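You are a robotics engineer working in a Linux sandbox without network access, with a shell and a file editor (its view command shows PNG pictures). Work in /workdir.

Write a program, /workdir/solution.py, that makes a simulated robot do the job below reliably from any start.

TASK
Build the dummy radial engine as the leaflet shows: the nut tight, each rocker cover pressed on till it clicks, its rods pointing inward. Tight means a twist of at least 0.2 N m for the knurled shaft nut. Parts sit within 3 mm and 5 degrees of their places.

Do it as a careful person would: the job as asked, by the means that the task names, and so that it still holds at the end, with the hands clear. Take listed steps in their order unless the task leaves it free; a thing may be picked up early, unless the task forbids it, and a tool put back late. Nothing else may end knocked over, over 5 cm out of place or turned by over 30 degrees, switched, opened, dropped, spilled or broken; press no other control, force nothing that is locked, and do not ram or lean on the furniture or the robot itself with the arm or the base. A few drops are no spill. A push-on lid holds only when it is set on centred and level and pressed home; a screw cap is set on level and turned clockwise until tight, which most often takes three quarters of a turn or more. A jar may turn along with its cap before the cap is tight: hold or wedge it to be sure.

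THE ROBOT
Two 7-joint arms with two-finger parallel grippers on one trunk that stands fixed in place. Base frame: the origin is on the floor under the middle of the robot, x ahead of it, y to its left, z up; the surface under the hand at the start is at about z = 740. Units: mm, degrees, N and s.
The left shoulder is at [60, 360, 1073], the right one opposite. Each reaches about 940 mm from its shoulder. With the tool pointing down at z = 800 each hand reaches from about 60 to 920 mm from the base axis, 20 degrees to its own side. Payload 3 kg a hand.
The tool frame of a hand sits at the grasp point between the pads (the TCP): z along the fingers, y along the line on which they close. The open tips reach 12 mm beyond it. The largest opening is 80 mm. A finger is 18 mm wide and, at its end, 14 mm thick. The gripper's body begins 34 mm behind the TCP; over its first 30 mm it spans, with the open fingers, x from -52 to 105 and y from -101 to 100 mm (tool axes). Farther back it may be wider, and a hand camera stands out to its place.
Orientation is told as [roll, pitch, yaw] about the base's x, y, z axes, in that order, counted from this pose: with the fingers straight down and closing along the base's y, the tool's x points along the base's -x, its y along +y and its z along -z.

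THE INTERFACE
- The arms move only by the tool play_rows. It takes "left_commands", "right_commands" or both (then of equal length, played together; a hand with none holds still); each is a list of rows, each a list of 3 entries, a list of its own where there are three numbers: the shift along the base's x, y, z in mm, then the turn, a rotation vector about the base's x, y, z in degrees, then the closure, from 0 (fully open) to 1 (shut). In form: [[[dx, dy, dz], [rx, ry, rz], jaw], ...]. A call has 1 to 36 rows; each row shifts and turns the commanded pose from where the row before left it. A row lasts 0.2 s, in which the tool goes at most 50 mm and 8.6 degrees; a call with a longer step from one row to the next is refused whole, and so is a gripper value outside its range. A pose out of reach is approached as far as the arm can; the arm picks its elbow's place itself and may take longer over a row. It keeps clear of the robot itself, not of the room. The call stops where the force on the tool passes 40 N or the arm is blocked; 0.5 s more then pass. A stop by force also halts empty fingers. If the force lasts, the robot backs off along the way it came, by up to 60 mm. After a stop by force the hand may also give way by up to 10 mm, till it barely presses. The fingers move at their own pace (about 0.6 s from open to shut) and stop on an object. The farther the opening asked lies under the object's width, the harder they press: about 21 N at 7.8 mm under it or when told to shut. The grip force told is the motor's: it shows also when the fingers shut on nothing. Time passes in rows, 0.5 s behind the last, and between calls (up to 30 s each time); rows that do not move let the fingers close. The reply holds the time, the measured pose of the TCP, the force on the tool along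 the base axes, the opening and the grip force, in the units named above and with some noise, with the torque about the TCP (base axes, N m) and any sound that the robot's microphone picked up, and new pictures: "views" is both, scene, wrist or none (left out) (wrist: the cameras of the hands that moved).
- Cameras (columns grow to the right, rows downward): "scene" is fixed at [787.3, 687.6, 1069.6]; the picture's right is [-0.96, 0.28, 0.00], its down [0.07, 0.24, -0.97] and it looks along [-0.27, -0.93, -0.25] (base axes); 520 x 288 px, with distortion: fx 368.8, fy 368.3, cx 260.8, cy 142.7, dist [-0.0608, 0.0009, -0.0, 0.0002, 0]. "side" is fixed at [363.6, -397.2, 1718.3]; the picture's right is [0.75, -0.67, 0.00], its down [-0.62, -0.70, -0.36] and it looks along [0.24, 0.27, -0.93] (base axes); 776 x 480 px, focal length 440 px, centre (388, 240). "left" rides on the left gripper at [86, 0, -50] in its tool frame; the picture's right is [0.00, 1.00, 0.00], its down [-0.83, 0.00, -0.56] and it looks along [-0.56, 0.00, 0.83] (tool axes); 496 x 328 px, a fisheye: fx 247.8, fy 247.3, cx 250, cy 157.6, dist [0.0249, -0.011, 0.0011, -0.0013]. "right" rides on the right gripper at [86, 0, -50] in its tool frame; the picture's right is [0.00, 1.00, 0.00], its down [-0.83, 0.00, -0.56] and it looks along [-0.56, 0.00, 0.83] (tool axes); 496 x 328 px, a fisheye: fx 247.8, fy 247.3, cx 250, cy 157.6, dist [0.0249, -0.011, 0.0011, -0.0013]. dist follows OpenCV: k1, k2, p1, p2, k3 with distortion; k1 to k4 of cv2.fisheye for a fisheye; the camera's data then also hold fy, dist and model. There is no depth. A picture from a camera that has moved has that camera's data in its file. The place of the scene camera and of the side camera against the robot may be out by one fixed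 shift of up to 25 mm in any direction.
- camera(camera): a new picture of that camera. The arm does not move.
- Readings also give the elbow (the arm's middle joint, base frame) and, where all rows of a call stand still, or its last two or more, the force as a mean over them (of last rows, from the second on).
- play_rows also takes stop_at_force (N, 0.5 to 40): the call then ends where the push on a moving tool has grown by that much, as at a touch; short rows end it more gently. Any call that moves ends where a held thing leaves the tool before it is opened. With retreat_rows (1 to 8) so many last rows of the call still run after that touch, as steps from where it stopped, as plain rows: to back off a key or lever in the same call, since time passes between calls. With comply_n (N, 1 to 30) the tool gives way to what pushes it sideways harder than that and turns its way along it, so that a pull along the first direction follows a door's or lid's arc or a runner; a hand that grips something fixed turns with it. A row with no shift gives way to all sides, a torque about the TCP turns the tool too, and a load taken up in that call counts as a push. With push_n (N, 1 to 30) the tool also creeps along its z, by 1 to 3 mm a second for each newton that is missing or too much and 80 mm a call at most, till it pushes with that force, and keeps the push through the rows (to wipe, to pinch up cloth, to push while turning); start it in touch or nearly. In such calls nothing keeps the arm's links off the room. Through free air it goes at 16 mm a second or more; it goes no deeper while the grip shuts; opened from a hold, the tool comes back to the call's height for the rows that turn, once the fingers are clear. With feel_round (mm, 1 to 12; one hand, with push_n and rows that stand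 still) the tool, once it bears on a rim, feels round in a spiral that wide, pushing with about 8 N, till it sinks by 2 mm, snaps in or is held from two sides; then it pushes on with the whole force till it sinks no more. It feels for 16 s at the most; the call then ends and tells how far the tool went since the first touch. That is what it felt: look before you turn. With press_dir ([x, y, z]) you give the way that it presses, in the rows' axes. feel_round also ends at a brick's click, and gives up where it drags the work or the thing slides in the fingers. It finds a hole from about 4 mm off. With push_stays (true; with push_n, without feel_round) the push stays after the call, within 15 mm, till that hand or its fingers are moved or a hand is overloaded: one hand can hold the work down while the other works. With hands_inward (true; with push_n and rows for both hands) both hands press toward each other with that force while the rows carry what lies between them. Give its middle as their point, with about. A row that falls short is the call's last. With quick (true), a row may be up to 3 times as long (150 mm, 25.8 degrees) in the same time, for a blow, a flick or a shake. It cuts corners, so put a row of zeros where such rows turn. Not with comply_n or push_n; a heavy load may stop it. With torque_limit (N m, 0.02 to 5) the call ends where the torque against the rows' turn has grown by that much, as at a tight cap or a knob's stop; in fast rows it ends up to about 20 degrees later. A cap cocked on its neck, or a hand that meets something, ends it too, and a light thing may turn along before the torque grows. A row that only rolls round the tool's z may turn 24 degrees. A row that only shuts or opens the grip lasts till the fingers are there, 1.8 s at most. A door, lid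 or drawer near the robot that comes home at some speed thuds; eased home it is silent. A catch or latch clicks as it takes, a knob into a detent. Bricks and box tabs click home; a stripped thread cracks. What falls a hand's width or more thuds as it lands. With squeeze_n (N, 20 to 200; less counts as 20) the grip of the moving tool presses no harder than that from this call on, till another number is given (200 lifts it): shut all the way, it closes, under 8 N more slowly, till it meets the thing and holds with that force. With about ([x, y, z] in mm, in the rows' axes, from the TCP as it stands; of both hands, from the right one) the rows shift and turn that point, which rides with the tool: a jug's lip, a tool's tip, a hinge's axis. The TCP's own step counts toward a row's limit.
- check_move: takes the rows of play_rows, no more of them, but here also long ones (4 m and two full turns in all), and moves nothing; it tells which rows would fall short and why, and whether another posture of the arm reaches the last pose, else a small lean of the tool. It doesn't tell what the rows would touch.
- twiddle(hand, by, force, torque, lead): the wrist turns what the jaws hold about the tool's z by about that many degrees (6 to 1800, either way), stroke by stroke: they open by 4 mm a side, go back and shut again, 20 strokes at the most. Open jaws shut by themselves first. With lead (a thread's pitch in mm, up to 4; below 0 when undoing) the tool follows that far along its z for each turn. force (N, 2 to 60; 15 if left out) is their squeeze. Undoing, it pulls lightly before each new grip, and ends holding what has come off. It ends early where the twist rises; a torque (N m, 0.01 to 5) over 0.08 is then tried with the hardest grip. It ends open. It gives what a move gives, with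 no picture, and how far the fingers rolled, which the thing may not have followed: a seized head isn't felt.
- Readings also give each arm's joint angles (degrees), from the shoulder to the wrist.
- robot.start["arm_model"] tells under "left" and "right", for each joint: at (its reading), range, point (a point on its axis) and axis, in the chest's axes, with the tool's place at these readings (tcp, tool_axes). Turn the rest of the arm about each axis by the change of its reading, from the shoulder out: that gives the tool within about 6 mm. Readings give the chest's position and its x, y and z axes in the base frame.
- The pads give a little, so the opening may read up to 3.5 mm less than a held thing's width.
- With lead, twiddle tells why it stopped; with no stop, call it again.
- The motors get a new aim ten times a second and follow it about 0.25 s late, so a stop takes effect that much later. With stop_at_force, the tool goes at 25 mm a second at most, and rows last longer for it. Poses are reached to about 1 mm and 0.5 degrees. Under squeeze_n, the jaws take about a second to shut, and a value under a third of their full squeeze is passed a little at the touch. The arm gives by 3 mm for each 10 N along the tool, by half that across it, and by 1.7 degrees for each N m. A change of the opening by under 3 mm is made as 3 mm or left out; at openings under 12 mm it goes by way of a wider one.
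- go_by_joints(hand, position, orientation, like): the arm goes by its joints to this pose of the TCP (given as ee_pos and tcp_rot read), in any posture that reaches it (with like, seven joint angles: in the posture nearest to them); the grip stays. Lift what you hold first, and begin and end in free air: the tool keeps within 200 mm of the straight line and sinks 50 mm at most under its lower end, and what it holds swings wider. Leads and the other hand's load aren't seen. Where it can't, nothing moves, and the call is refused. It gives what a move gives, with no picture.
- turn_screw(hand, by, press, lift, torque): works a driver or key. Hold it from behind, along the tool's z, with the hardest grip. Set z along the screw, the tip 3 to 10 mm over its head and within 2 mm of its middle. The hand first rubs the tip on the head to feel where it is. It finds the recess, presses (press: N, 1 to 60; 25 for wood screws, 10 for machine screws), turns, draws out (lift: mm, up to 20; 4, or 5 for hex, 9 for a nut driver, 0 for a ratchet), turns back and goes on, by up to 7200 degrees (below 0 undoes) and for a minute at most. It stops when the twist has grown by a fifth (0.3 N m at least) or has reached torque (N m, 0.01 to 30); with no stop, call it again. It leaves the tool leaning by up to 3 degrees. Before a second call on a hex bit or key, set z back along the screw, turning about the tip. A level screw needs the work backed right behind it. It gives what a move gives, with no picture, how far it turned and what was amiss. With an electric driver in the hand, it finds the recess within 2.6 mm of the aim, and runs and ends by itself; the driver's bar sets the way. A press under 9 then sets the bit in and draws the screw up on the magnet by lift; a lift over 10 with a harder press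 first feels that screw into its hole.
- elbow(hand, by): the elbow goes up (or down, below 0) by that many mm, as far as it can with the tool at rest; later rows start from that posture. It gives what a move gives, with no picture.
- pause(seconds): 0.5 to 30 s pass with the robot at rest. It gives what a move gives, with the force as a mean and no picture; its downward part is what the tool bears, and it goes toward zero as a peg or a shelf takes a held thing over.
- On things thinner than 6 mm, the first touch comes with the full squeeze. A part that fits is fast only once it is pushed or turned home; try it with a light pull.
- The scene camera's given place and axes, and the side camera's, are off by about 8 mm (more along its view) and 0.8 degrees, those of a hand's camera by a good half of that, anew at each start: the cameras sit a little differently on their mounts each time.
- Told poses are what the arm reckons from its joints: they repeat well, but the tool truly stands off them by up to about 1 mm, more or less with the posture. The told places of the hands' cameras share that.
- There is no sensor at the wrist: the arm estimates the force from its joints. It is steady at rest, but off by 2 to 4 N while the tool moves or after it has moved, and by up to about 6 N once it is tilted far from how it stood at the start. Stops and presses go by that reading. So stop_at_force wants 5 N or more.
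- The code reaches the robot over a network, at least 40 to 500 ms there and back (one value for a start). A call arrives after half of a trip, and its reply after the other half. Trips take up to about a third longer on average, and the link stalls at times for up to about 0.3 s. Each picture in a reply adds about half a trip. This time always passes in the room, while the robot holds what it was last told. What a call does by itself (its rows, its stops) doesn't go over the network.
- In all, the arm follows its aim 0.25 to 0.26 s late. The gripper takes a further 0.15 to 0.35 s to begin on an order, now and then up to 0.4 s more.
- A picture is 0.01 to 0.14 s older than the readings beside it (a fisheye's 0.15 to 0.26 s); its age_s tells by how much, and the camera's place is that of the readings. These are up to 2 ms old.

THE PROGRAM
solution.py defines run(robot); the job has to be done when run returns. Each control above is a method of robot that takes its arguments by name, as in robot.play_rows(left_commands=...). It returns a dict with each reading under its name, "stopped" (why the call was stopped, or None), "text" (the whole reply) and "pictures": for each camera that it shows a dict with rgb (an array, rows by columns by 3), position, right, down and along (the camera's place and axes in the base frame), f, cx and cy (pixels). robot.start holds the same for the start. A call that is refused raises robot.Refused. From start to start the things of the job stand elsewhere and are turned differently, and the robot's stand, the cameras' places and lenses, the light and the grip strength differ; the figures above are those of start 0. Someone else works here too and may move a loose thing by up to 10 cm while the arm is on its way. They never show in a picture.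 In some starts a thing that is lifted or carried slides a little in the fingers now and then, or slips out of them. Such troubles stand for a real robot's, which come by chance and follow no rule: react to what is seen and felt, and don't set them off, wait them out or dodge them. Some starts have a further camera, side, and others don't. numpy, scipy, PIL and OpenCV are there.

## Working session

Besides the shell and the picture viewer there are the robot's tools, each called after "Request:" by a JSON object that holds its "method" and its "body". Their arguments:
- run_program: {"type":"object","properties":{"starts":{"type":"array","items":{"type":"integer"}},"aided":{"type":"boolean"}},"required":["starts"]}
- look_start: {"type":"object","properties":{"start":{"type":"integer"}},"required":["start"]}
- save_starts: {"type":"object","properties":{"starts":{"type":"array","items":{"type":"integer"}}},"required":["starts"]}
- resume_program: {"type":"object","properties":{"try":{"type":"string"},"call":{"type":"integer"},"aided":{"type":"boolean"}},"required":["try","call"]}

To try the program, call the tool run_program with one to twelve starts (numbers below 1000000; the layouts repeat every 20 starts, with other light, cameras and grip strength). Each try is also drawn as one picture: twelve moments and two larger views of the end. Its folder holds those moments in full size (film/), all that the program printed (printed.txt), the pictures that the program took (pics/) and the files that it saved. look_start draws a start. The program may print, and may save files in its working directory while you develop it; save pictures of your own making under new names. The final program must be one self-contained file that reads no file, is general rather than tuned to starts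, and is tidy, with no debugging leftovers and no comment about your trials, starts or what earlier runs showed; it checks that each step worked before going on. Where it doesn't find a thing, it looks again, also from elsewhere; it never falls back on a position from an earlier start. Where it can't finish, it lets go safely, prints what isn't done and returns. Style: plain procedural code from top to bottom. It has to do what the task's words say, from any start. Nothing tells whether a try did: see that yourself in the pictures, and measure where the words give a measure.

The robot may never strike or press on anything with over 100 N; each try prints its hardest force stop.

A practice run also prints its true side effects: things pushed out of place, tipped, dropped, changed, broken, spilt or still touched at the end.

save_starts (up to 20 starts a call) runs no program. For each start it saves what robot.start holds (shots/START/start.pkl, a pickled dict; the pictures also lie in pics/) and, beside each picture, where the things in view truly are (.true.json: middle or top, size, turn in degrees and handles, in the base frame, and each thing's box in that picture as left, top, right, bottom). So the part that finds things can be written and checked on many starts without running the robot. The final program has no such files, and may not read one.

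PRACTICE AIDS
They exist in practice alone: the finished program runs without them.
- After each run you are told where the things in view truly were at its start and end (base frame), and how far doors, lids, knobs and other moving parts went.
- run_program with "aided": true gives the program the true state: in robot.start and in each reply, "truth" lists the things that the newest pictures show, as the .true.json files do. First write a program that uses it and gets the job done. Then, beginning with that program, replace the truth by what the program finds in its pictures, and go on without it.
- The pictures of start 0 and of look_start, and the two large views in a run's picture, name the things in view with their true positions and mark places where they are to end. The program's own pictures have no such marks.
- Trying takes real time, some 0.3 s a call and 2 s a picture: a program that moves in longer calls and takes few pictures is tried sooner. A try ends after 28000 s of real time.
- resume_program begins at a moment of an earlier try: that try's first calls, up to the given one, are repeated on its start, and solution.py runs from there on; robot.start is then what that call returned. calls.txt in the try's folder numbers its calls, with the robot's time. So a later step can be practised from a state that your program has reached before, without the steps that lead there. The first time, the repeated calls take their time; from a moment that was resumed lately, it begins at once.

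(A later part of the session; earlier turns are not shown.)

```bash
cd /workdir; cat src/a.py
```

```text
"""Builds the dummy radial engine with the two hand cameras.

Poses are 4x4 matrices in the base frame (mm, degrees). A hand's pose is the identity where its fingers point
straight down and close along y; its camera then lies toward -x. A part's origin is on its underside.
"""
from itertools import chain

import cv2
import numpy as np
from scipy.ndimage import gaussian_filter
from scipy.optimize import least_squares
from scipy.spatial import ConvexHull
from scipy.spatial.transform import Rotation

HANDS = ("left", "right")
TABLE = 740.0
CRUISE = TABLE + 175
DECK = 20.0
SHAFT_TOP = 94.0
NUT_DOWN = 80.0
PALM = 34.0
SLOT = 360 / 7
SPARE_OPENING = 14.0
STIFFNESS = 2.1
MOST_SURVEYS = 5
PARKING = {1: (300, 540, TABLE + 400), -1: (300, -350, TABLE + 400)}


class Record:
    """A plain bundle of named values."""

    def __init__(self, **values):
        self.__dict__.update(values)


class Mishap(Exception):
    """A step did not go as planned; the bench has to be looked over again."""


# Geometry

def pose(x=0.0, y=0.0, z=0.0, yaw=0.0, pitch=0.0, roll=0.0):
    m = np.eye(4)
    m[:3, :3] = Rotation.from_euler("xyz", [roll, pitch, yaw], degrees=True).as_matrix()
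    m[:3, 3] = x, y, z
    return m


def nudge(step):
    """The pose made of a shift and a rotation vector."""
    m = np.eye(4)
    m[:3, :3] = cv2.Rodrigues(np.radians(np.asarray(step[3:], float)))[0]
    m[:3, 3] = step[:3]
    return m


def inv(m):
    return np.linalg.inv(m)


def apply(m, points):
    return np.asarray(points, float) @ m[:3, :3].T + m[:3, 3]


def between(a, b):
    """The shift and the rotation vector, in base axes, that lead from pose a to pose b."""
    return np.r_[b[:3, 3] - a[:3, 3], Rotation.from_matrix(b[:3, :3] @ a[:3, :3].T).as_rotvec(degrees=True)]


def apart(a, b):
    return np.linalg.norm(a[:3, 3] - b[:3, 3])


def alike(a, b, tolerance):
    return np.abs(between(a, b)).max() < tolerance


def yaw_of(m):
    return np.degrees(np.arctan2(m[1, 0], m[0, 0]))


def tilt_of(m):
    return np.degrees(np.arccos(np.clip(m[2, 2], -1, 1)))


def raised(m, height):
    return pose(z=height) @ m


def at_height(m, z):
    return raised(m, z - m[2, 3])


def box(x0, x1, y0, y1, z0, z1):
    return np.array([[x, y, z] for x in (x0, x1) for y in (y0, y1) for z in (z0, z1)], float)


def lathe(profile, x=0.0, y=0.0):
    n = int(np.clip(2 * max(r for r, _ in profile), 12, 64))
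    a = np.arange(n) * 2 * np.pi / n
    grow = 2 / (1 + np.cos(np.pi / n))
    return np.vstack([np.c_[x + grow * r * np.cos(a), y + grow * r * np.sin(a), np.full(n, z)] for r, z in profile])


def arch(x0, x1, half, z0, z1, z2):
    a = np.radians([0, 30, 60, 90])
    side = [(half, z0)] + list(zip(half * np.cos(a), z1 + (z2 - z1) * np.sin(a)))
    return np.array([[x, s * y, z] for x in (x0, x1) for s in (-1, 1) for y, z in side])


def rounded(points, radius):
    ball = [pose(yaw=a, pitch=b)[:3, 0] for a in range(0, 360, 30) for b in range(-90, 91, 30)]
    return (np.asarray(points, float)[:, None] + radius * np.array(ball)).reshape(-1, 3)


def model(pieces, **facts):
    """Edge samples and faces of a body made of convex pieces, each given as (corner points, weight of its edges)."""
    rows, solids = [], []
    for index, (points, weight) in enumerate(pieces):
        points = np.unique(np.round(points, 6), axis=0)
        hull = ConvexHull(points)
        faces = hull.equations
        solids.append(np.unique(np.round(faces, 4), axis=0))
        for i, (corners, neighbours) in enumerate(zip(hull.simplices, hull.neighbors)):
            for k, j in enumerate(neighbours):
                if j > i and faces[i, :3] @ faces[j, :3] < 0.9999:
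                    a, b = points[np.delete(corners, k)]
                    length = np.linalg.norm(b - a)
                    count = int(length / 2.5) + 1
                    for s in (np.arange(count) + 0.5) / count:
                        rows.append([*(a + s * (b - a)), *(b - a) / length, *faces[i, :3], *faces[j, :3],
                                     weight * length / count, index])
    rows = np.array(rows)
    cloud = rows[np.unique(np.round(rows[:, :3] / 3), axis=0, return_index=True)[1], :3]
    return Record(point=rows[:, :3], tangent=rows[:, 3:6], left=rows[:, 6:9], right=rows[:, 9:12], weight=rows[:, 12],
                  owner=rows[:, 13].astype(int), solids=solids, cloud=cloud, **facts)


def joined(members, keyed=True):
    """One model of several (model, pose) pairs that hide each other."""
    first = np.cumsum([0] + [len(part.solids) for part, _ in members])
    whole = {name: np.vstack([getattr(part, name) @ at[:3, :3].T for part, at in members])
             for name in ("tangent", "left", "right")}
    whole.update({name: np.vstack([apply(at, getattr(part, name)) for part, at in members]) for name in ("point", "cloud")})
    return Record(weight=np.concatenate([part.weight for part, _ in members]),
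                  owner=np.concatenate([part.owner + k for (part, _), k in zip(members, first)]),
                  solids=[faces @ inv(at) for part, at in members for faces in part.solids], keyed=keyed, **whole)


def circle(z, radius=4.15, x=0.0):
    return lathe([(radius, z), (radius, z + 0.05)], x)


def hold(x, low, width, yaw=0.0, pitch=0.0, back=0.0, cost=0.0):
    """A way to take a part: the pads over its point x, the fingertips at the height low, width between them."""
    lean = np.radians(abs(pitch))
    grasp = pose(x, 0, low + 6 * np.cos(lean) + 9 * np.sin(lean), yaw) @ pose(-back, pitch=pitch) @ pose(z=6)
    return Record(grasp=grasp, width=width, opening=min(width + SPARE_OPENING, 80), cost=cost + abs(pitch) / 5 + back)


def keyed_holds(x, low, width):
    return [hold(x, low + rise, width, yaw, pitch, cost=rise + (yaw == 0))
            for yaw, pitch, rise in ((180, 0, 0), (180, 0, 3), (180, 12, 0), (0, 15, 0), (0, 15, 3), (0, 32, -2))]


def pinches(x, z, width, turns):
    """(frame, width) pairs: the pads may close along the frame's y, with their tips up to 8 mm past its origin."""
    return [(pose(x, 0, z, turn), width) for turn in turns]


def round_grips(low, width):
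    return dict(keyed=False, holds=[hold(0, low, width)], pinches=pinches(0, low + 8, width, range(0, 180, 15)))


# The kit. seats: a part's places on the plate; entry: how far above its seat it meets its pegs, stud, boss or shaft;
# holds: the ways to carry it to its seat; pinches: where else it can be taken, out of a tight place or after a fall;
# sure: the least quality of a fit that counts.

SPOKES = [pose(yaw=k * SLOT) for k in range(7)]
RIM = model([(circle(DECK, 100), 0.5)], keyed=False)
HUB = model([(lathe([(29, DECK), (29, 28)]), 0.5), (lathe([(4, 28), (4, SHAFT_TOP)]), 0.5)]
            + [(apply(spoke, lathe([(2, DECK), (2, DECK + 6)], r)), 3) for spoke in SPOKES for r in (52, 80)], colour="grey")
PLATE = joined([(RIM, np.eye(4)), (HUB, np.eye(4))])
CYLINDER = model(
    [(arch(-49.2, 8.7, 10.9, 0, 8.8, 19), 1), (box(-57, -49.2, -8.7, 8.7, 0.5, 7.7), 2),
     (np.vstack([box(-7.2, 6.8, -8.9, 8.9, 18.7, 23.6), box(-6.7, 6.3, -8.4, 8.4, 18.7, 24.1)]), 2),
     (np.vstack([box(-3, 3, -3, 3, 24.1, 29.1), box(-2, 2, -2, 2, 24.1, 30.1)]), 1.5),
     (circle(-0.1, 2.3, -35), 2), (circle(-0.1, 2.3, -7), 2)]
    + [(arch(3.8 * i - 49.2, 3.8 * i - 47.3, 14, 0.6, 11.3, 22.2), 1 if i == 0 else 0.05) for i in range(10)]
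    + [(arch(3.8 * i - 49.2, 3.8 * i - 47.3, 15.9, 0.6, 12.9, 23.7), 1 if i == 14 else 0.05) for i in range(10, 15)],
    name="cylinder", core=np.vstack([box(-45, 5, -8, 8, 3, 16), box(-28, -12, -9, 9, 3, 16)]), colour="grey", middle=(-21, 0, 14), entry=6, sure=0.45, seats=[spoke @ pose(87, 0, DECK) for spoke in SPOKES],
    keyed=True, holds=keyed_holds(-21, 4, 28),
    pinches=pinches(-21, 12, 28, [0]) + pinches(-20, 17.5, 58, [90]) + pinches(-24.2, 6, 65.7, [90]))
CRANKCASE = model(
    [(lathe([(37, 0), (37, 9), (33, 14)]), 1), (lathe([(20, 14), (20, 27), (19, 28)]), 1), (circle(28), 6), (circle(-0.1), 6)],
    name="crankcase front", core=np.vstack([lathe([(33, 4)])[::6], lathe([(16, 22)])[::6]]), colour="grey", middle=(0, 0, 28), entry=66, sure=0.55, seats=[pose(z=28)],
    **round_grips(21, 40))
CRANKCASE.pinches += pinches(0, 4, 74, range(0, 180, 15))
RING = model(
    [(lathe([(29.5, 0), (29.5, 8), (28.6, 9)]), 1), (circle(9, 20.45), 2)],
    name="ignition ring", core=lathe([(25, 3), (25, 6)])[::7], colour="yellow", middle=(0, 0, 6), entry=14, sure=0.55, seats=[pose(z=42)], **round_grips(3, 59))
HOUSING = model(
    [(lathe([(22, 0), (22, 4), (21, 10), (18.5, 16.5), (15.8, 21), (13.1, 24)]), 1), (circle(24), 4), (circle(-0.1), 4)],
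    name="gear housing", core=lathe([(18, 3), (11, 20)])[::5], colour="blue", middle=(0, 0, 12), entry=38, sure=0.6, seats=[pose(z=56)],
    **round_grips(2, 44))
NUT = model(
    [(lathe([(13.3, 0), (13.3, 13.1), (12.5, 14)]), 1), (circle(14), 3), (circle(-0.1), 3)],
    name="shaft nut", core=lathe([(10, 2), (10, 12)])[::3], colour="grey", middle=(0, 0, 14), entry=7, sure=0.65, seats=[pose(z=87)], **round_grips(2.5, 26.5))
COVER = model(
    [(rounded(box(-6, 6, -13, 13, 2, 10), 2), 1), (box(-3.2, 3.2, -3.2, 3.2, -0.1, -0.05), 2)]
    + [(lathe([(1.55, 12), (1.55, 12.7)], 0, y), 3) for y in (-8, 8)]
    + [(rounded([[-8, 9.3 * side, 2.5], [-43.5, 5.2 * side, 2.5]], 1.35), 0.4) for side in (-1, 1)],
    name="rocker cover", core=box(-5, 5, -12, 12, 3, 9), colour="red", middle=(0, 0, 7), entry=4, sure=0.6, seats=[spoke @ pose(87, 0, DECK + 24.3) for spoke in SPOKES],
    keyed=True, holds=keyed_holds(0, 2, 30) + [hold(0, 5.5, 16, yaw, cost=6) for yaw in (90, 270)],
    pinches=pinches(0, 10, 30, [0]) + pinches(0, 13.5, 34, range(15, 180, 15)))
KIT = (CYLINDER, CRANKCASE, RING, HOUSING, NUT, COVER)


def hand_boxes(opening):
    """The gripper as boxes (x0, x1, y0, y1, z0, z1) in the hand's frame."""
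    half = opening / 2
    return np.array([(-9, 9, half, half + 14, -12, 10), (-9, 9, -half - 14, -half, -12, 10),
                     (-10, 10, half, half + 30, 10, PALM), (-10, 10, -half - 30, -half, 10, PALM),
                     (-32, 32, -104, 104, PALM, 100), (25, 52, -20, 20, PALM, 100), (-105, -32, -15, 15, PALM, 70),
                     (-50, 50, -50, 50, 100, 260)])


# Pictures and model fitting

def project(view, points):
    c = (np.asarray(points, float) - view.camera[:3, 3]) @ view.camera[:3, :3]
    r = np.maximum(np.hypot(c[..., 0], c[..., 1]), 1e-9)
    angle = np.arctan2(r, c[..., 2])
    scale = angle * np.polyval(view.lens, np.minimum(angle * angle, 3.0)) / r
    return view.centre + view.focal * c[..., :2] * scale[..., None]


def on_level(view, uv, z):
    """Where the rays of these pixels meet the height z."""
    xy = (np.asarray(uv, float) - view.centre) / view.focal
    angle = bent = np.maximum(np.linalg.norm(xy, axis=-1, keepdims=True), 1e-9)
    for _ in range(5):
        angle = bent / np.polyval(view.lens, angle * angle)
    ray = np.concatenate([xy * np.sin(angle) / bent, np.cos(angle)], -1) @ view.camera[:3, :3].T
    return view.camera[:3, 3] + ray * (z - view.camera[2, 3]) / np.minimum(ray[..., 2:], -1e-3)


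def sample(image, uv):
    flat = np.asarray(uv, np.float32).reshape(-1, 2)
    padded = np.zeros((len(flat) // 1024 * 1024 + 1024, 2), np.float32)
    padded[:len(flat)] = flat
    out = cv2.remap(image, padded.reshape(-1, 1024, 2), None, cv2.INTER_LINEAR)
    return out.reshape(len(padded), -1)[:len(flat)].reshape(uv.shape[:-1] + image.shape[2:])


def vivid(colours):
    return 2 * colours - colours.mean(-1, keepdims=True)


def disc(size):
    return cv2.getStructuringElement(cv2.MORPH_ELLIPSE, (size, size))


def blank_out(view, points, mask):
    """Clears the hull of these points in a mask of the view; what is cleared in view.free is left out of all fits."""
    hull = cv2.convexHull(np.round(project(view, points)).astype(np.int32))
    cv2.fillConvexPoly(mask, hull, 0)
    cv2.polylines(mask, [hull], True, 0, 3)


def make_view(picture, hand, tool, opening, mount):
    told = np.eye(4)
    told[:3] = np.array([picture["right"], picture["down"], picture["along"], picture["position"]]).T
    soft = cv2.GaussianBlur(picture["rgb"].astype(np.float32), (0, 0), 0.7) + 25
    tone = vivid(np.log(soft))
    gx, gy = cv2.Sobel(tone, cv2.CV_32F, 1, 0, scale=1 / 8), cv2.Sobel(tone, cv2.CV_32F, 0, 1, scale=1 / 8)
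    xx, xy, yy = (gx * gx).sum(2), (gx * gy).sum(2), (gy * gy).sum(2)
    view = Record(
        hand=hand, tool=tool, told=told, camera=told @ mount, lens=[*picture["dist"][::-1], 1.0],
        centre=np.array([picture["cx"], picture["cy"]]), focal=np.array([picture["f"], picture["fy"]]), soft=soft,
        grain=np.dstack([xx - yy, 2 * xy]) / (xx + yy + 0.08 ** 2)[..., None], free=np.zeros(xx.shape, np.float32))
    cv2.circle(view.free, np.round(view.centre).astype(int), int(1.1 * picture["f"]), 1, -1)
    cv2.rectangle(view.free, (0, 0), (xx.shape[1] - 1, xx.shape[0] - 1), 0, 5)
    half = opening / 2
    for side in (-1, 1):
        tip = box(-9, 9, half + 1, half + 14, -12, 6)
        link = np.vstack([box(-9, 9, half + 4, half + 16, 4, 6), box(-9, 9, half + 10, half + 32, 28, PALM)])
        for piece in (tip, link, box(-26, 0, 0, 50, PALM, 60), box(-26, 0, 50, 104, PALM, 60)):
            blank_out(view, apply(tool, piece * [1, side, 1]), view.free)
    return view


def outline(part, eye):
    """Which edge samples of the part show from the eye (given in the part's frame)."""
    ray = eye - part.point
    ray /= np.linalg.norm(ray, axis=1, keepdims=True)
    left, right = (part.left * ray).sum(1) > 0, (part.right * ray).sum(1) > 0
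    sharp = (part.left * part.right).sum(1) < 0.8
    keep = np.flatnonzero((left != right) | (left & right & sharp))
    for index, faces in enumerate(part.solids):
        gap = (part.point[keep] + 0.3 * ray[keep]) @ faces[:, :3].T + faces[:, 3]
        rate = ray[keep] @ faces[:, :3].T
        reach = -gap / np.where(np.abs(rate) < 1e-9, 1e-9, rate)
        enter = np.where(rate <= -1e-9, reach, 0).max(1, initial=0)
        leave = np.where(rate > -1e-9, reach, np.inf).min(1, initial=np.inf)
        keep = keep[(enter >= leave) | (part.owner[keep] == index)]
    return keep


def seen_edges(view, part, place):
    """The part's edge samples in the view: points, pixel normals and weights, and the share that isn't covered."""
    keep = outline(part, apply(inv(place), view.camera[:3, 3]))
    points = part.point[keep]
    uv = project(view, apply(place, points))
    along = (project(view, apply(place, points + 0.05 * part.tangent[keep])) - uv) / 0.05
    size = np.maximum(np.linalg.norm(along, axis=1), 1e-6)
    weight, free = part.weight[keep] * size, sample(view.free, uv) > 0.9
    normal = along[:, ::-1] * [-1, 1] / size[:, None]
    return points[free], normal[free], weight[free], weight[free].sum() / max(weight.sum(), 1e-9)


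def pixel_rates(view, place, points):
    uv = project(view, apply(place, points))
    return uv, np.stack([(project(view, apply(place @ nudge(0.01 * e), points)) - uv) / 0.01 for e in np.eye(6)], -1)


def doubled(normal):
    """Directions with their angle doubled, so that opposite ones are alike."""
    return np.c_[normal[:, 0] ** 2 - normal[:, 1] ** 2, 2 * normal[:, 0] * normal[:, 1]]


def search(view, part, place, span, pixels):
    """Tries a grid of poses, span (mm, degrees) to either side, for the best agreement of edge directions."""
    points, normal, weight, shown = seen_edges(view, part, place)
    if shown < 0.15:
        return place, 0.0
    chosen = np.searchsorted(np.cumsum(weight), (np.arange(240) + 0.5) / 240 * weight.sum())
    uv, rates = (a.astype(np.float32) for a in pixel_rates(view, place, points[chosen]))
    paces = pixels / np.maximum(np.sqrt((rates ** 2).sum(1).mean(0)), 0.05)
    axes = [np.linspace(-s, s, 2 * int(np.ceil(s / pace)) + 1) for s, pace in zip(span, paces)]
    grid = np.stack(np.meshgrid(*axes, indexing="ij"), -1).reshape(-1, 6).astype(np.float32)
    expected = doubled(normal[chosen]).ravel().astype(np.float32)
    score = np.concatenate([
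        sample(view.grain, uv + (chunk @ rates.reshape(-1, 6).T).reshape(len(chunk), -1, 2)).reshape(len(chunk), -1)
        @ expected for chunk in np.array_split(grid, len(grid) // 2000 + 1)])
    return place @ nudge(grid[score.argmax()]), score.max() / len(chosen)


def edge_offsets(view, uv, normal, width):
    """How far along its normal each sample's nearest edge lies (pixels), and how clear that edge is (0 to 1)."""
    s = np.arange(-width - 0.75, width + 0.8, 0.25)
    profile = sample(view.soft, uv[:, None] + s[:, None] * normal[:, None])
    profile = vivid(profile / np.maximum(profile.mean(1, keepdims=True), 1))
    slope = np.linalg.norm(profile[:, 4:] - profile[:, :-4], axis=-1)
    before, here, after, s = slope[:, :-2], slope[:, 1:-1], slope[:, 2:], s[3:-3]
    merit = np.where((here >= before) & (here > after) & (here > 0.035), np.sqrt(here) / (1 + (s / width) ** 2), 0)
    peak = np.arange(len(uv)), merit.argmax(1)
    shift = (before - after)[peak] / np.minimum(2 * (before - 2 * here + after)[peak], -1e-9)
    return s[peak[1]] + 0.25 * np.clip(shift, -1, 1), np.where(merit[peak] > 0, here[peak] / (here[peak] + 0.1), 0)


def match_edges(view, edges, place, width):
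    """For each edge sample: its rates along its normal, its offset, its edge's strength, its weight, and if it agrees."""
    points, normal, weight, _ = edges
    uv, rates = pixel_rates(view, place, points)
    offset, strength = edge_offsets(view, uv, normal, width)
    grain = sample(view.grain, uv)
    parallel = (grain * doubled(normal)).sum(1) > 0.5 * np.linalg.norm(grain, axis=1)
    return np.einsum("nk,nkj->nj", normal, rates), offset, strength, weight, parallel & (np.abs(offset) < 0.9)


def refine(views, part, place, expected, slack):
    """Pulls the part's edges onto the pictures'; slack is the likely error of the expected pose on its six axes.

    Returns the pose and the share of the edges that agree with the pictures.
    """
    seen = [(view, edges) for view in views for edges in [seen_edges(view, part, place)] if edges[3] >= 0.15]
    if not seen:
        return place, 0.0
    moved = between(np.eye(4), inv(expected) @ place) / np.where(slack > 0, slack, np.inf)
    for width in (2.5, 2.0, 1.5, 1.5, 1.5):
        matches = [match_edges(view, edges, place, width) for view, edges in seen]
        rates, offset, strength, weight, agrees = map(np.concatenate, zip(*matches))
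        rates, trust = rates * slack, weight * strength / (1 + (offset / (0.4 * width)) ** 2)
        step = np.linalg.solve(np.eye(6) + rates.T @ (rates * trust[:, None]), rates.T @ (offset * trust) - moved)
        place, moved = place @ nudge(step * slack), moved + step
    return place, weight @ (np.minimum(2 * strength, 1) * agrees) / weight.sum()


def fit(view, part, place, span, slack=None):
    """The part's pose within span (x, y, z, roll, pitch, yaw in its own axes) of place, and the fit's quality.

    With slack, the likely error of place on these axes, it keeps to place in what the view leaves open.
    """
    axes = np.array([1, 1, 1, 1, 1, part.keyed], float)
    span = axes * span
    turns = np.linspace(-span[5], span[5], 2 * max(int(np.ceil(span[5] / 12)), 1) + 1)[1::2]
    tries = [search(view, part, place @ pose(yaw=turn), np.minimum(span, [99] * 5 + [12]), 1.8) for turn in turns]
    best = search(view, part, max(tries, key=lambda found: found[1])[0], np.minimum(span, 2), 0.9)[0]
    return refine([view], part, best, *((best, np.minimum(span, 2)) if slack is None else (place, axes * slack)))


def fit_lying(view, part, place, span):
    """Like fit, but with span in level axes about the part's middle, however the part lies."""
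    middle = pose(*apply(place, part.middle))
    lie = inv(middle) @ place
    found, quality = fit(view, joined([(part, lie)], part.keyed or 10 < tilt_of(place) < 170), middle, span)
    return found @ lie, quality


# Reading the bench

CELL = 2.0
GRID = np.stack(np.meshgrid(np.arange(150, 1000, CELL), np.arange(-750, 750, CELL), [TABLE], indexing="ij"), -1)[:, :, 0]
MAT_TINT = (-0.38, 0.2)


def tints(view):
    """Per pixel: log(red / green), log(green / blue) and log(green), with the colour cast taken out by the mat."""
    red, green, blue = cv2.split(np.log(cv2.GaussianBlur(view.soft, (0, 0), 0.7) - 20))
    tint = np.dstack([red - green, green - blue, green])
    mat = (tint[..., 0] < -0.2) & (tint[..., 1] > 0) & (view.free > 0)
    if mat.sum() > 2000:
        tint[..., :2] += np.float32(MAT_TINT - np.median(tint[mat][:, :2], axis=0))
    return tint


def overhead(views):
    """The tints of the table top on GRID, each cell from the nearest camera that sees it (NaN where none does)."""
    top, nearest = np.full(GRID.shape, np.nan, np.float32), np.full(GRID.shape[:2], np.inf)
    for view in views:
        uv, distance = project(view, GRID), np.linalg.norm(GRID - view.camera[:3, 3], axis=-1)
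        better = (sample(cv2.erode(view.free, disc(25), borderValue=1), uv) > 0.99) & (distance < nearest)
        top[better], nearest[better] = sample(tints(view), uv[better]), distance[better]
    return top


def patches(mask, close=1, clean=1):
    """The connected patches of a mask as arrays of (row, column), the largest first."""
    mask = cv2.morphologyEx(mask.astype(np.uint8), cv2.MORPH_CLOSE, disc(close))
    count, labels = cv2.connectedComponents(cv2.morphologyEx(mask, cv2.MORPH_OPEN, disc(clean)))
    cells = np.argwhere(labels)
    owner = labels[labels > 0]
    return sorted((cells[owner == i] for i in range(1, count)), key=len, reverse=True)


def is_green(top):
    return (top[..., 0] < -0.22) & (top[..., 1] > 0.05)


def find_mat(top):
    """The corners (x, y) of the cutting mat before the robot, front right and back left."""
    mats = [GRID[tuple(patch.T)][:, :2] for patch in patches(is_green(top), 3, 5) if len(patch) * CELL ** 2 > 4e4]
    if not mats:
        raise RuntimeError("the cutting mat is not in sight")
    return np.percentile(min(mats, key=lambda mat: abs(mat[:, 1].mean())), [0.2, 99.8], axis=0)


def within(corners):
    return ((GRID[..., :2] > corners[0]) & (GRID[..., :2] < corners[1])).all(-1)


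def find_wall(top, mat):
    """The y of the wall, from the dark seam at the table's right end."""
    strip = np.ma.masked_invalid(top[(GRID[:, 0, 0] > mat[0, 0]) & (GRID[:, 0, 0] < mat[1, 0]), :, 2])
    depth = np.ma.median(np.minimum(strip[:, :-16], strip[:, 16:]) - strip[:, 8:-8], axis=0).filled(0)
    y = GRID[0, 8:-8, 1]
    return y[np.argmax(depth * (y < mat[0, 1] - 25) * (y > mat[0, 1] - 250))] + 4


def find_leaflet(top, mat):
    """Points on the leaflet, which leans back behind the mat."""
    pale = (top[..., 0] + top[..., 1] < 0.42) & (top[..., 0] > -0.1) & within([mat[1] - (60, 800), mat[1] + (150, -60)])
    pale = cv2.morphologyEx(pale.astype(np.uint8), cv2.MORPH_OPEN, disc(7)) > 0
    foot, y = GRID[1:][pale[1:] & ~pale[:-1]][:, :2].T
    if len(y) < 50:
        return np.zeros((0, 3))
    lines = [(slope, offset) for slope in np.arange(-0.5, 0.5, 0.01) for offset in (foot - slope * y)[::10]]
    slope, offset = max(lines, key=lambda line: (np.abs(foot - line[0] * y - line[1]) < 4).sum())
    along = np.sort(y[np.abs(foot - slope * y - offset) < 10])
    along = max(np.split(along, np.flatnonzero(np.diff(along) > 30) + 1), key=len)
    across, up = np.meshgrid(np.arange(along[0] - 10, along[-1] + 15, 8), np.arange(0, 270, 8))
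    back = up * np.tan(np.radians(30))
    return np.stack([offset + slope * across + back, across - slope * back, TABLE + up], -1).reshape(-1, 3)


def find_clutter(top, mat):
    """Points over whatever stands on the neighbour's mat."""
    beside = within([(mat[0, 0] + 15, mat[1, 1] + 45), mat[1] + (-15, 200)])
    things = patches(beside & ~is_green(top) & np.isfinite(top[..., 0]), 1, 21)
    return np.vstack([np.zeros((0, 3))] + [GRID[tuple(patch[(patch % 3 == 0).all(1)].T)] + (0, 0, 48) for patch in things])


def colours(view):
    """Masks of the pixels that have the parts' colours, and of those in a small dark hole."""
    warm, yellow, light = cv2.split(tints(view))
    hole = cv2.erode(light, cv2.circle(np.zeros((13, 13), np.uint8), (6, 6), 6, 1)) - light > 0.2
    return {"red": (warm > 0.6) & (yellow < 0.6), "yellow": (yellow > 0.72) & (warm < 0.55), "blue": yellow < -0.1,
            "grey": (warm > -0.2) & (warm + yellow < 0.33), "hole": hole,
            "blue hole": hole & (cv2.erode(yellow, disc(13)) < 0), "grey hole": hole & (cv2.erode(yellow, disc(13)) < 0.12)}


def hints(view):
    """(part, pose) pairs where a patch of the picture has that part's colour or bore and about its size."""
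    masks = colours(view)
    cues = ((COVER, "red", 3, 3, 250, 1300), (RING, "yellow", 3, 1, 500, 2800), (HOUSING, "blue", 3, 5, 600, 3000),
            (HOUSING, "blue hole", 1, 1, 3, 100), (CYLINDER, "grey", 3, 9, 700, 4000),
            (CRANKCASE, "grey hole", 1, 1, 3, 100), (NUT, "hole", 1, 1, 3, 100))
    for part, cue, close, clean, least, most in cues:
        for patch in patches(masks[cue] & (view.free > 0), close, clean):
            spot, right, down = on_level(view, patch.mean(0)[::-1] + [(0, 0), (1, 0), (0, 1)], TABLE + part.middle[2])
            if least < len(patch) * np.linalg.norm(np.cross(right - spot, down - spot)) < most:
                yield part, pose(*spot - part.middle)


def find_parts(views, wanted, engine):
    """Those of the wanted parts that these views show standing upright beside the engine."""
    leads = [(view, part, place) for view in views for part, place in hints(view) if part in wanted]
    found, tried = [], []
    for view, part, place in sorted(leads, key=lambda lead: apart(lead[0].camera, lead[2])):
        if (apart(view.camera, place) > 440 or apart(place @ pose(*part.middle), engine) < 106
                or sum(other is part and apart(at, place) < 15 for other, at in tried) >= 3):
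            continue
        tried.append((part, place))
        place, quality = fit_lying(view, part, place, (9, 9, 0, 0, 0, 180))
        if quality > part.sure and seen_edges(view, part, place)[3] > 0.7:
            found.append(Record(part=part, place=place, quality=quality))
    kept = []
    for item in sorted(found, key=lambda item: (item.part is NUT, -item.quality)):
        if (all(np.hypot(*(centre_of(item) - centre_of(other))[:2]) > 24 for other in kept)
                and sum(other.part is item.part for other in kept) < wanted.count(item.part)):
            kept.append(item)
    return kept


def find_engine(views, mat, engine):
    """The pose of the engine, which is the widest thing on the mat, and the fit's quality."""
    top = overhead(views)
    covered = within(mat) & np.isfinite(top[..., 0]) & ~is_green(top)
    width = cv2.distanceTransform(covered.astype(np.uint8), cv2.DIST_L2, 5)
    seed = pose(*GRID[np.unravel_index(width.argmax(), width.shape)])
    views = sorted(views, key=lambda view: -seen_edges(view, RIM, seed)[3] / apart(view.camera, seed))[:2]
    rims = [fit(view, RIM, seed, (30, 30, 8, 0, 0, 0))[0] for view in views]
    place, quality = max((fit(view, engine, rim, (3, 3, 0, 0, 0, 180), (2, 2, 2, 0, 0, 2)) for view, rim in zip(views, rims)),
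                         key=lambda t: t[1])
    return at_height(place, TABLE), quality


def centre_of(item):
    return apply(item.place, item.part.middle)
```

```bash
cd /workdir; cat src/a2.py src/b.py
```

```text
# Finding a part that has fallen

def lattice(*axes):
    return np.stack(np.meshgrid(*axes, indexing="ij"), -1).reshape(-1, len(axes))


def evidence(view, part, known):
    """Per pixel: 1 where it has the part's colour, -1 where it hasn't, 0 where a known thing may have given it."""
    mask = cv2.morphologyEx(colours(view)[part.colour].astype(np.uint8), cv2.MORPH_OPEN, disc(5))
    unexplained = view.free.copy()
    for points in known:
        blank_out(view, points, unexplained)
    return np.where(mask, unexplained, -view.free)


def likely_spots(views, part, known, corners, step):
    """Yields the places in this box where the views agree that the part's colour fills the space, the surest first."""
    axes = [np.arange(low, high, step) for low, high in zip(*corners)]
    points, votes, total, count = lattice(*axes), 0.0, 1e-9, 0.0
    for view in views:
        uv, weight = project(view, points), np.maximum(np.linalg.norm(points - view.camera[:3, 3], axis=1), 180) ** -2
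        seen = sample(view.free, uv)
        votes, total, count = votes + weight * sample(evidence(view, part, known), uv), total + weight * seen, count + seen
    solid = np.clip(votes / total - 0.1, 0, 1) * (count > 1.5)
    score = gaussian_filter(solid.reshape([len(axis) for axis in axes]), 7 / step, mode="constant").ravel()
    score *= np.exp((TABLE - points[:, 2]) / 80)
    radius = np.linalg.norm(part.core - part.core.mean(0), axis=1).max() + 8
    while score.max() > 0.05:
        spot = peak = points[score.argmax()]
        for _ in range(5):
            spot = np.average(points, axis=0, weights=solid ** 2 * (np.linalg.norm(points - spot, axis=1) < radius) + 1e-12)
        score[np.linalg.norm(points[:, None] - [spot, peak], axis=2).min(1) < radius] = 0
        yield spot


def rank(views, part, places, step, outlines):
    """The poses, each shifted by up to three steps, in the order of their agreement with the views; no two alike."""
    shifts, middle = lattice(*[step * np.arange(-3, 4)] * 3), apply(places[0], part.core.mean(0))
    moves = [(project(view, middle + shifts) - project(view, middle))[:, None].astype(np.float32) for view in views]
    hazes, scored = [cv2.GaussianBlur(view.grain, (0, 0), 0.55 * step) for view in views], []
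    for place in places:
        score = -0.1 * np.maximum(TABLE - step - apply(place, part.cloud)[:, 2].min() - shifts[:, 2], 0)
        for view, move, haze in zip(views, moves, hazes):
            eye = apply(inv(place), view.camera[:3, 3]) - part.middle
            key = tuple(np.round(5 * eye / np.linalg.norm(eye)))
            if key not in outlines:
                keep = outline(part, eye + part.middle)
                keep = keep[np.searchsorted(np.cumsum(part.weight[keep]), np.arange(0.5, 64) / 64 * part.weight[keep].sum())]
                outlines[key] = np.vstack([part.point[keep], part.point[keep] + 0.1 * part.tangent[keep], part.core])
            uv = project(view, apply(place, outlines[key])).astype(np.float32)
            along = uv[64:128] - uv[:64]
            expected = -doubled(along / np.maximum(np.linalg.norm(along, axis=1, keepdims=True), 0.05)).ravel() / 64
            score += sample(haze, uv[:64] + move).reshape(len(shifts), -1) @ expected + 0.15 * sample(view.body, uv[128:] + move).mean(1)
        scored.append((score.max(), pose(*shifts[score.argmax()]) @ place))
    kept, marks = [], np.array([(-30, 0, 0), (0, 0, 30), (0, 0, 0)])[not part.keyed:]
    for _, place in sorted(scored, key=lambda entry: -entry[0]):
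        if len(kept) < 25 * step and all(np.abs(apply(place, marks) - other).max() > 3 * step for _, other in kept):
            kept.append((place, apply(place, marks)))
    return [place for place, _ in kept]


def find_fallen(views, part, known, spot):
    """The pose of a part that lies any way up near this spot, and the fit's quality."""
    centre, outlines, axes = pose(*part.core.mean(0)), {}, np.array([1, 1, 1, 1, 1, part.keyed])
    for view in views:
        view.body = evidence(view, part, known)
    places = [pose(*spot, yaw) @ pose(pitch=pitch) @ pose(yaw=spin - yaw) @ inv(centre)
              for pitch in range(0, 91 if part in (RING, NUT) else 181, 15)
              for yaw in np.linspace(0, 360, int(24 * np.sin(np.radians(pitch))) + 2)[1:]
              for spin in range(0, 360, 15 if part.keyed else 360)]
    places = rank(views, part, places, 3.5, outlines)
    for step, lean in ((1.8, 7), (1, 3)):
        leans = [centre @ nudge([0, 0, 0, *turn]) @ inv(centre)
                 for turn in np.unique(lattice(*[(-lean, 0, lean)] * 3) * axes[3:], axis=0)]
        places = rank(views, part, [place @ turn for place in places for turn in leans], step, outlines)
    fits, slack = [], axes * (2, 2, 2, 4, 4, 4)
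    for place in places:
        place = refine(views, part, place, place, slack)[0]
        fits.append((place, np.mean([refine([view], part, place, place, slack / 4)[1] for view in views])))
    return max(fits, key=lambda found: found[1])
# Keeping clear

def obstacles(job, besides=None):
    """Points on everything that is known to stand on the bench."""
    things = [(item.part, item.place) for item in job.loose if item is not besides]
    things += [] if job.plate is None else [(job.engine, job.plate)]
    return np.vstack([job.leaflet, job.clutter] + [apply(place, thing.cloud) for thing, place in things])


def corners_of(boxes):
    return np.array([box(*bounds) for bounds in boxes])


def gap(points, tool, boxes):
    """The least distance between these points and these boxes, which ride with the hand."""
    near = apply(inv(tool), points[np.abs(points - apply(tool, (0, 0, 100)))[:, :2].max(1) < 180])[:, None]
    return np.linalg.norm(np.maximum(np.maximum(boxes[:, ::2] - near, near - boxes[:, 1::2]), 0), axis=-1).min(initial=50)


def clearance(job, points, tool, opening):
    """The least gap between the hand and these points, the wall and the table."""
    boxes = hand_boxes(opening)
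    corners = apply(tool, corners_of(boxes))
    return min(gap(points, tool, boxes), corners[..., 1].min() - job.wall, corners[2:, :, 2].min() - TABLE)


# Moving an arm

def make_arm(robot, hand):
    joints = robot.start["arm_model"][hand]
    chest = pose(*robot.start["chest position"])
    tool = pose(*joints["tcp"])
    tool[:3, :3] = np.transpose(joints["tool_axes"]) * [-1, 1, -1]
    arm = Record(robot=robot, hand=hand, side=1 if hand == "left" else -1, rest=np.array(joints["at"]),
                 pivots=apply(chest, joints["point"]), axes=np.array(joints["axis"]), rest_tool=chest @ tool,
                 limits=np.transpose(joints["range"]), mount=np.eye(4), jaw=0.0, clicks=0, load=None, parked=False,
                 calibrated=False, strength=0.0, barred=[])
    take_readings(arm, robot.start)
    arm.aim = arm.tool
    return arm


def take_readings(arm, reply):
    roll, pitch, yaw = reply[arm.hand + "_tcp_rot"]
    arm.tool = pose(*reply[arm.hand + "_ee_pos"], yaw, pitch, roll)
    arm.angles = np.array(reply[arm.hand + "_joint angles"])
    arm.opening, arm.strength = reply[arm.hand + "_opening"], max(arm.strength, reply[arm.hand + "_grasp_force"])
    arm.clicks += "snap" in reply["text"]
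    arm.stopped, arm.picture = reply["stopped"], (reply.get("pictures") or {}).get(arm.hand)
    if arm.stopped:
        arm.aim = arm.tool


def forward(arm, angles):
    """The hand's pose at these joint angles, and a point on each joint's axis with that axis."""
    link, pivots, axes = np.eye(4), [], []
    for pivot, axis, turn in zip(arm.pivots, arm.axes, angles - arm.rest):
        pivots.append(apply(link, pivot))
        axes.append(link[:3, :3] @ axis)
        joint = nudge([0, 0, 0, *axis * turn])
        joint[:3, 3] = pivot - joint[:3, :3] @ pivot
        link = link @ joint
    return link @ arm.rest_tool, np.array(pivots), np.array(axes)


def solve(arm, goal, guess):
    """The joint angles for this pose near the guessed ones, with the third joint left as it is; or None."""
    angles, free = np.array(guess, float), [0, 1, 3, 4, 5, 6]
    for _ in range(14):
        tool, pivots, axes = forward(arm, angles)
        error = between(tool, goal)
        if np.abs(error).max() < 0.5:
            return angles
        rates = np.hstack([np.radians(np.cross(axes, tool[:3, 3] - pivots)), axes])[free].T
        step = np.linalg.lstsq(rates, error, rcond=None)[0]
        angles[free] += step * min(1, 35 / np.abs(step).max())
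    return None


def comfortable(job, arm, angles):
    """Whether this posture keeps off the joints' limits, the wall, the bench and the other arm's parking place."""
    if angles is None or (np.minimum(angles - arm.limits[0], arm.limits[1] - angles) < [10, 10, 10, 5, 10, 10, 10]).any():
        return False
    _, pivots, axes = forward(arm, angles)
    elbow_reach = 111 * abs(axes[3, 1]) + 60 * np.sqrt(1 - min(axes[3, 1] ** 2, 1))
    limb = np.linspace(pivots[3], pivots[5:], 6).reshape(-1, 3)
    other = np.add(PARKING[-arm.side], np.linspace(0, (0, 0, 280), 6))
    return (angles[3] > 40 and min(pivots[3, 1] - elbow_reach, pivots[5, 1] - 60) > job.wall + 10
            and pivots[5, 2] > TABLE + 160 and np.linalg.norm(limb[:, None] - other, axis=-1).min() > 200)


def staging(job, goal, height=CRUISE):
    """The pose above goal, at least this high, at which a swing by the joints begins or ends."""
    x, y, z = goal[:3, 3]
    if z < CRUISE:
        x = min(max(x, 420), job.leaflet_foot - 25)
    return pose(x, max(y, job.wall + 140), max(z, height)) @ pose(*-goal[:3, 3]) @ goal


def posture(job, arm, goal):
    """Joint angles at the staging pose from which the arm gets to goal, or None."""
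    stage, reach = staging(job, goal), goal[:2, 3] - arm.pivots[0, :2]
    if np.hypot(*reach) > 850 or any(alike(stage, barred, 15) for barred in arm.barred):
        return None
    heading = -arm.side * np.degrees(np.arctan2(reach[1], reach[0]))
    wrist = (heading + arm.side * np.degrees(np.arctan2(-goal[0, 1], goal[1, 1])) + 225) % 360 - 225
    for swing in (0, 25, -25, 50, -50):
        angles = solve(arm, goal, [heading - swing, 20, swing, 125, 0, 35, wrist])
        if angles is None:
            return None
        staged = solve(arm, stage, angles) if comfortable(job, arm, angles) else None
        if comfortable(job, arm, staged):
            return staged
    return None


def rows_through(arm, goals, pace, turn_pace=8.0):
    rows = []
    for goal in goals:
        step = between(arm.aim, goal)
        count = int(max(np.linalg.norm(step[:3]) / pace, np.linalg.norm(step[3:]) / turn_pace)) + 1
        rows += [[(step[:3] / count).tolist(), (step[3:] / count).tolist(), arm.jaw]] * count
        arm.aim = goal
    return rows


def play(arm, rows, views="none", **options):
    take_readings(arm, arm.robot.play_rows(**{arm.hand + "_commands": rows}, views=views, **options))
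    if arm.load and arm.opening < arm.load.opening - 8:
        part, arm.load = arm.load.part, None
        raise Mishap(f"the {part.name} slipped out of the fingers")


def still(arm, count):
    return [[[0, 0, 0], [0, 0, 0], arm.jaw]] * count


def move(arm, *goals, pace=35.0, settle=0, **options):
    """Goes through these poses in straight lines at pace mm a row; tells whether it got there without a stop."""
    arm.parked = False
    play(arm, rows_through(arm, goals, pace) + still(arm, settle), **options)
    return not arm.stopped


def set_opening(arm, opening, **options):
    arm.jaw = 1 - opening / 80
    play(arm, still(arm, 2), **options)


def look(arm, goal):
    """Goes to goal and takes a picture at rest."""
    if not move(arm, goal, settle=3, views="wrist"):
        raise Mishap(f"the {arm.hand} arm was stopped on its way")
    if apart(arm.tool, goal) > 2:
        arm.aim = arm.tool
    return make_view(arm.picture, arm.hand, arm.tool, arm.opening, arm.mount)


def go_by_joints(arm, goal, angles):
    """Tells whether the arm found a way to this pose and posture."""
    try:
        reply = arm.robot.go_by_joints(hand=arm.hand, position=goal[:3, 3].tolist(), like=angles.tolist(),
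                                       orientation=Rotation.from_matrix(goal[:3, :3]).as_euler("xyz", True).tolist())
    except arm.robot.Refused:
        return False
    arm.aim, arm.parked = goal, False
    take_readings(arm, reply)
    if arm.stopped:
        play(arm, still(arm, 1))
        raise Mishap(f"the {arm.hand} arm was stopped on its way")
    return True


def swing_height(job, arm, goal, angles):
    """The least height at which the hand swings clear of everything; a load is carried low, so as not to fall far."""
    points, boxes = obstacles(job), hand_boxes(80)
    if arm.load:
        load = apply(arm.load.held, arm.load.part.cloud)
        boxes = np.vstack([hand_boxes(arm.opening), np.c_[load.min(0), load.max(0)].ravel()])
    for height in np.arange(TABLE + 60 if arm.load else CRUISE, CRUISE + 60, 10):
        start, stage = staging(job, arm.aim, height), staging(job, goal, height)
        first, last = solve(arm, start, arm.angles), solve(arm, stage, angles)
        if first is not None and last is not None:
            tools = [forward(arm, between_them)[0] for between_them in np.linspace(first, last, 40)]
            for end, above in ((arm.aim, start), (goal, stage)):
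                tools += np.linspace(above, at_height(end, above[2, 3]), 5).tolist() if apart(end, above) > 1 else []
            if all(apply(tool, corners_of(boxes))[..., 2].min() > TABLE + 42 and gap(points, tool, boxes) > 12
                   for tool in np.array(tools)):
                return height
    return CRUISE + 60


def swing_to(job, arm, goal):
    """Takes the hand up and by its joints to a staging pose of goal, if need be by way of higher, upright poses."""
    angles = posture(job, arm, goal)
    if angles is None:
        raise Mishap(f"the {arm.hand} arm does not reach a place")
    height = swing_height(job, arm, goal, angles)
    start, stage = staging(job, arm.aim, height), staging(job, goal, height)
    if apart(arm.aim, start) > 1 and not move(arm, at_height(arm.aim, start[2, 3]), start):
        raise Mishap(f"the {arm.hand} arm was stopped on its way up")
    if not go_by_joints(arm, stage, angles):
        for end, like in ((start, arm.angles), (stage, angles)):
            go_by_joints(arm, pose(*end[:2, 3], max(end[2, 3], CRUISE) + 50, yaw_of(end)), like)
        if not go_by_joints(arm, stage, angles):
            arm.barred.append(staging(job, goal))
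            raise Mishap(f"the {arm.hand} arm found no way")


def park(job, arm):
    if not arm.parked:
        swing_to(job, arm, pose(*PARKING[arm.side]))
        arm.parked = True


def travel(job, arm, goal):
    """Clears the other arm out of the way and brings this one above goal."""
    for other in job.arms:
        if other is not arm:
            park(job, other)
    swing_to(job, arm, goal)
```

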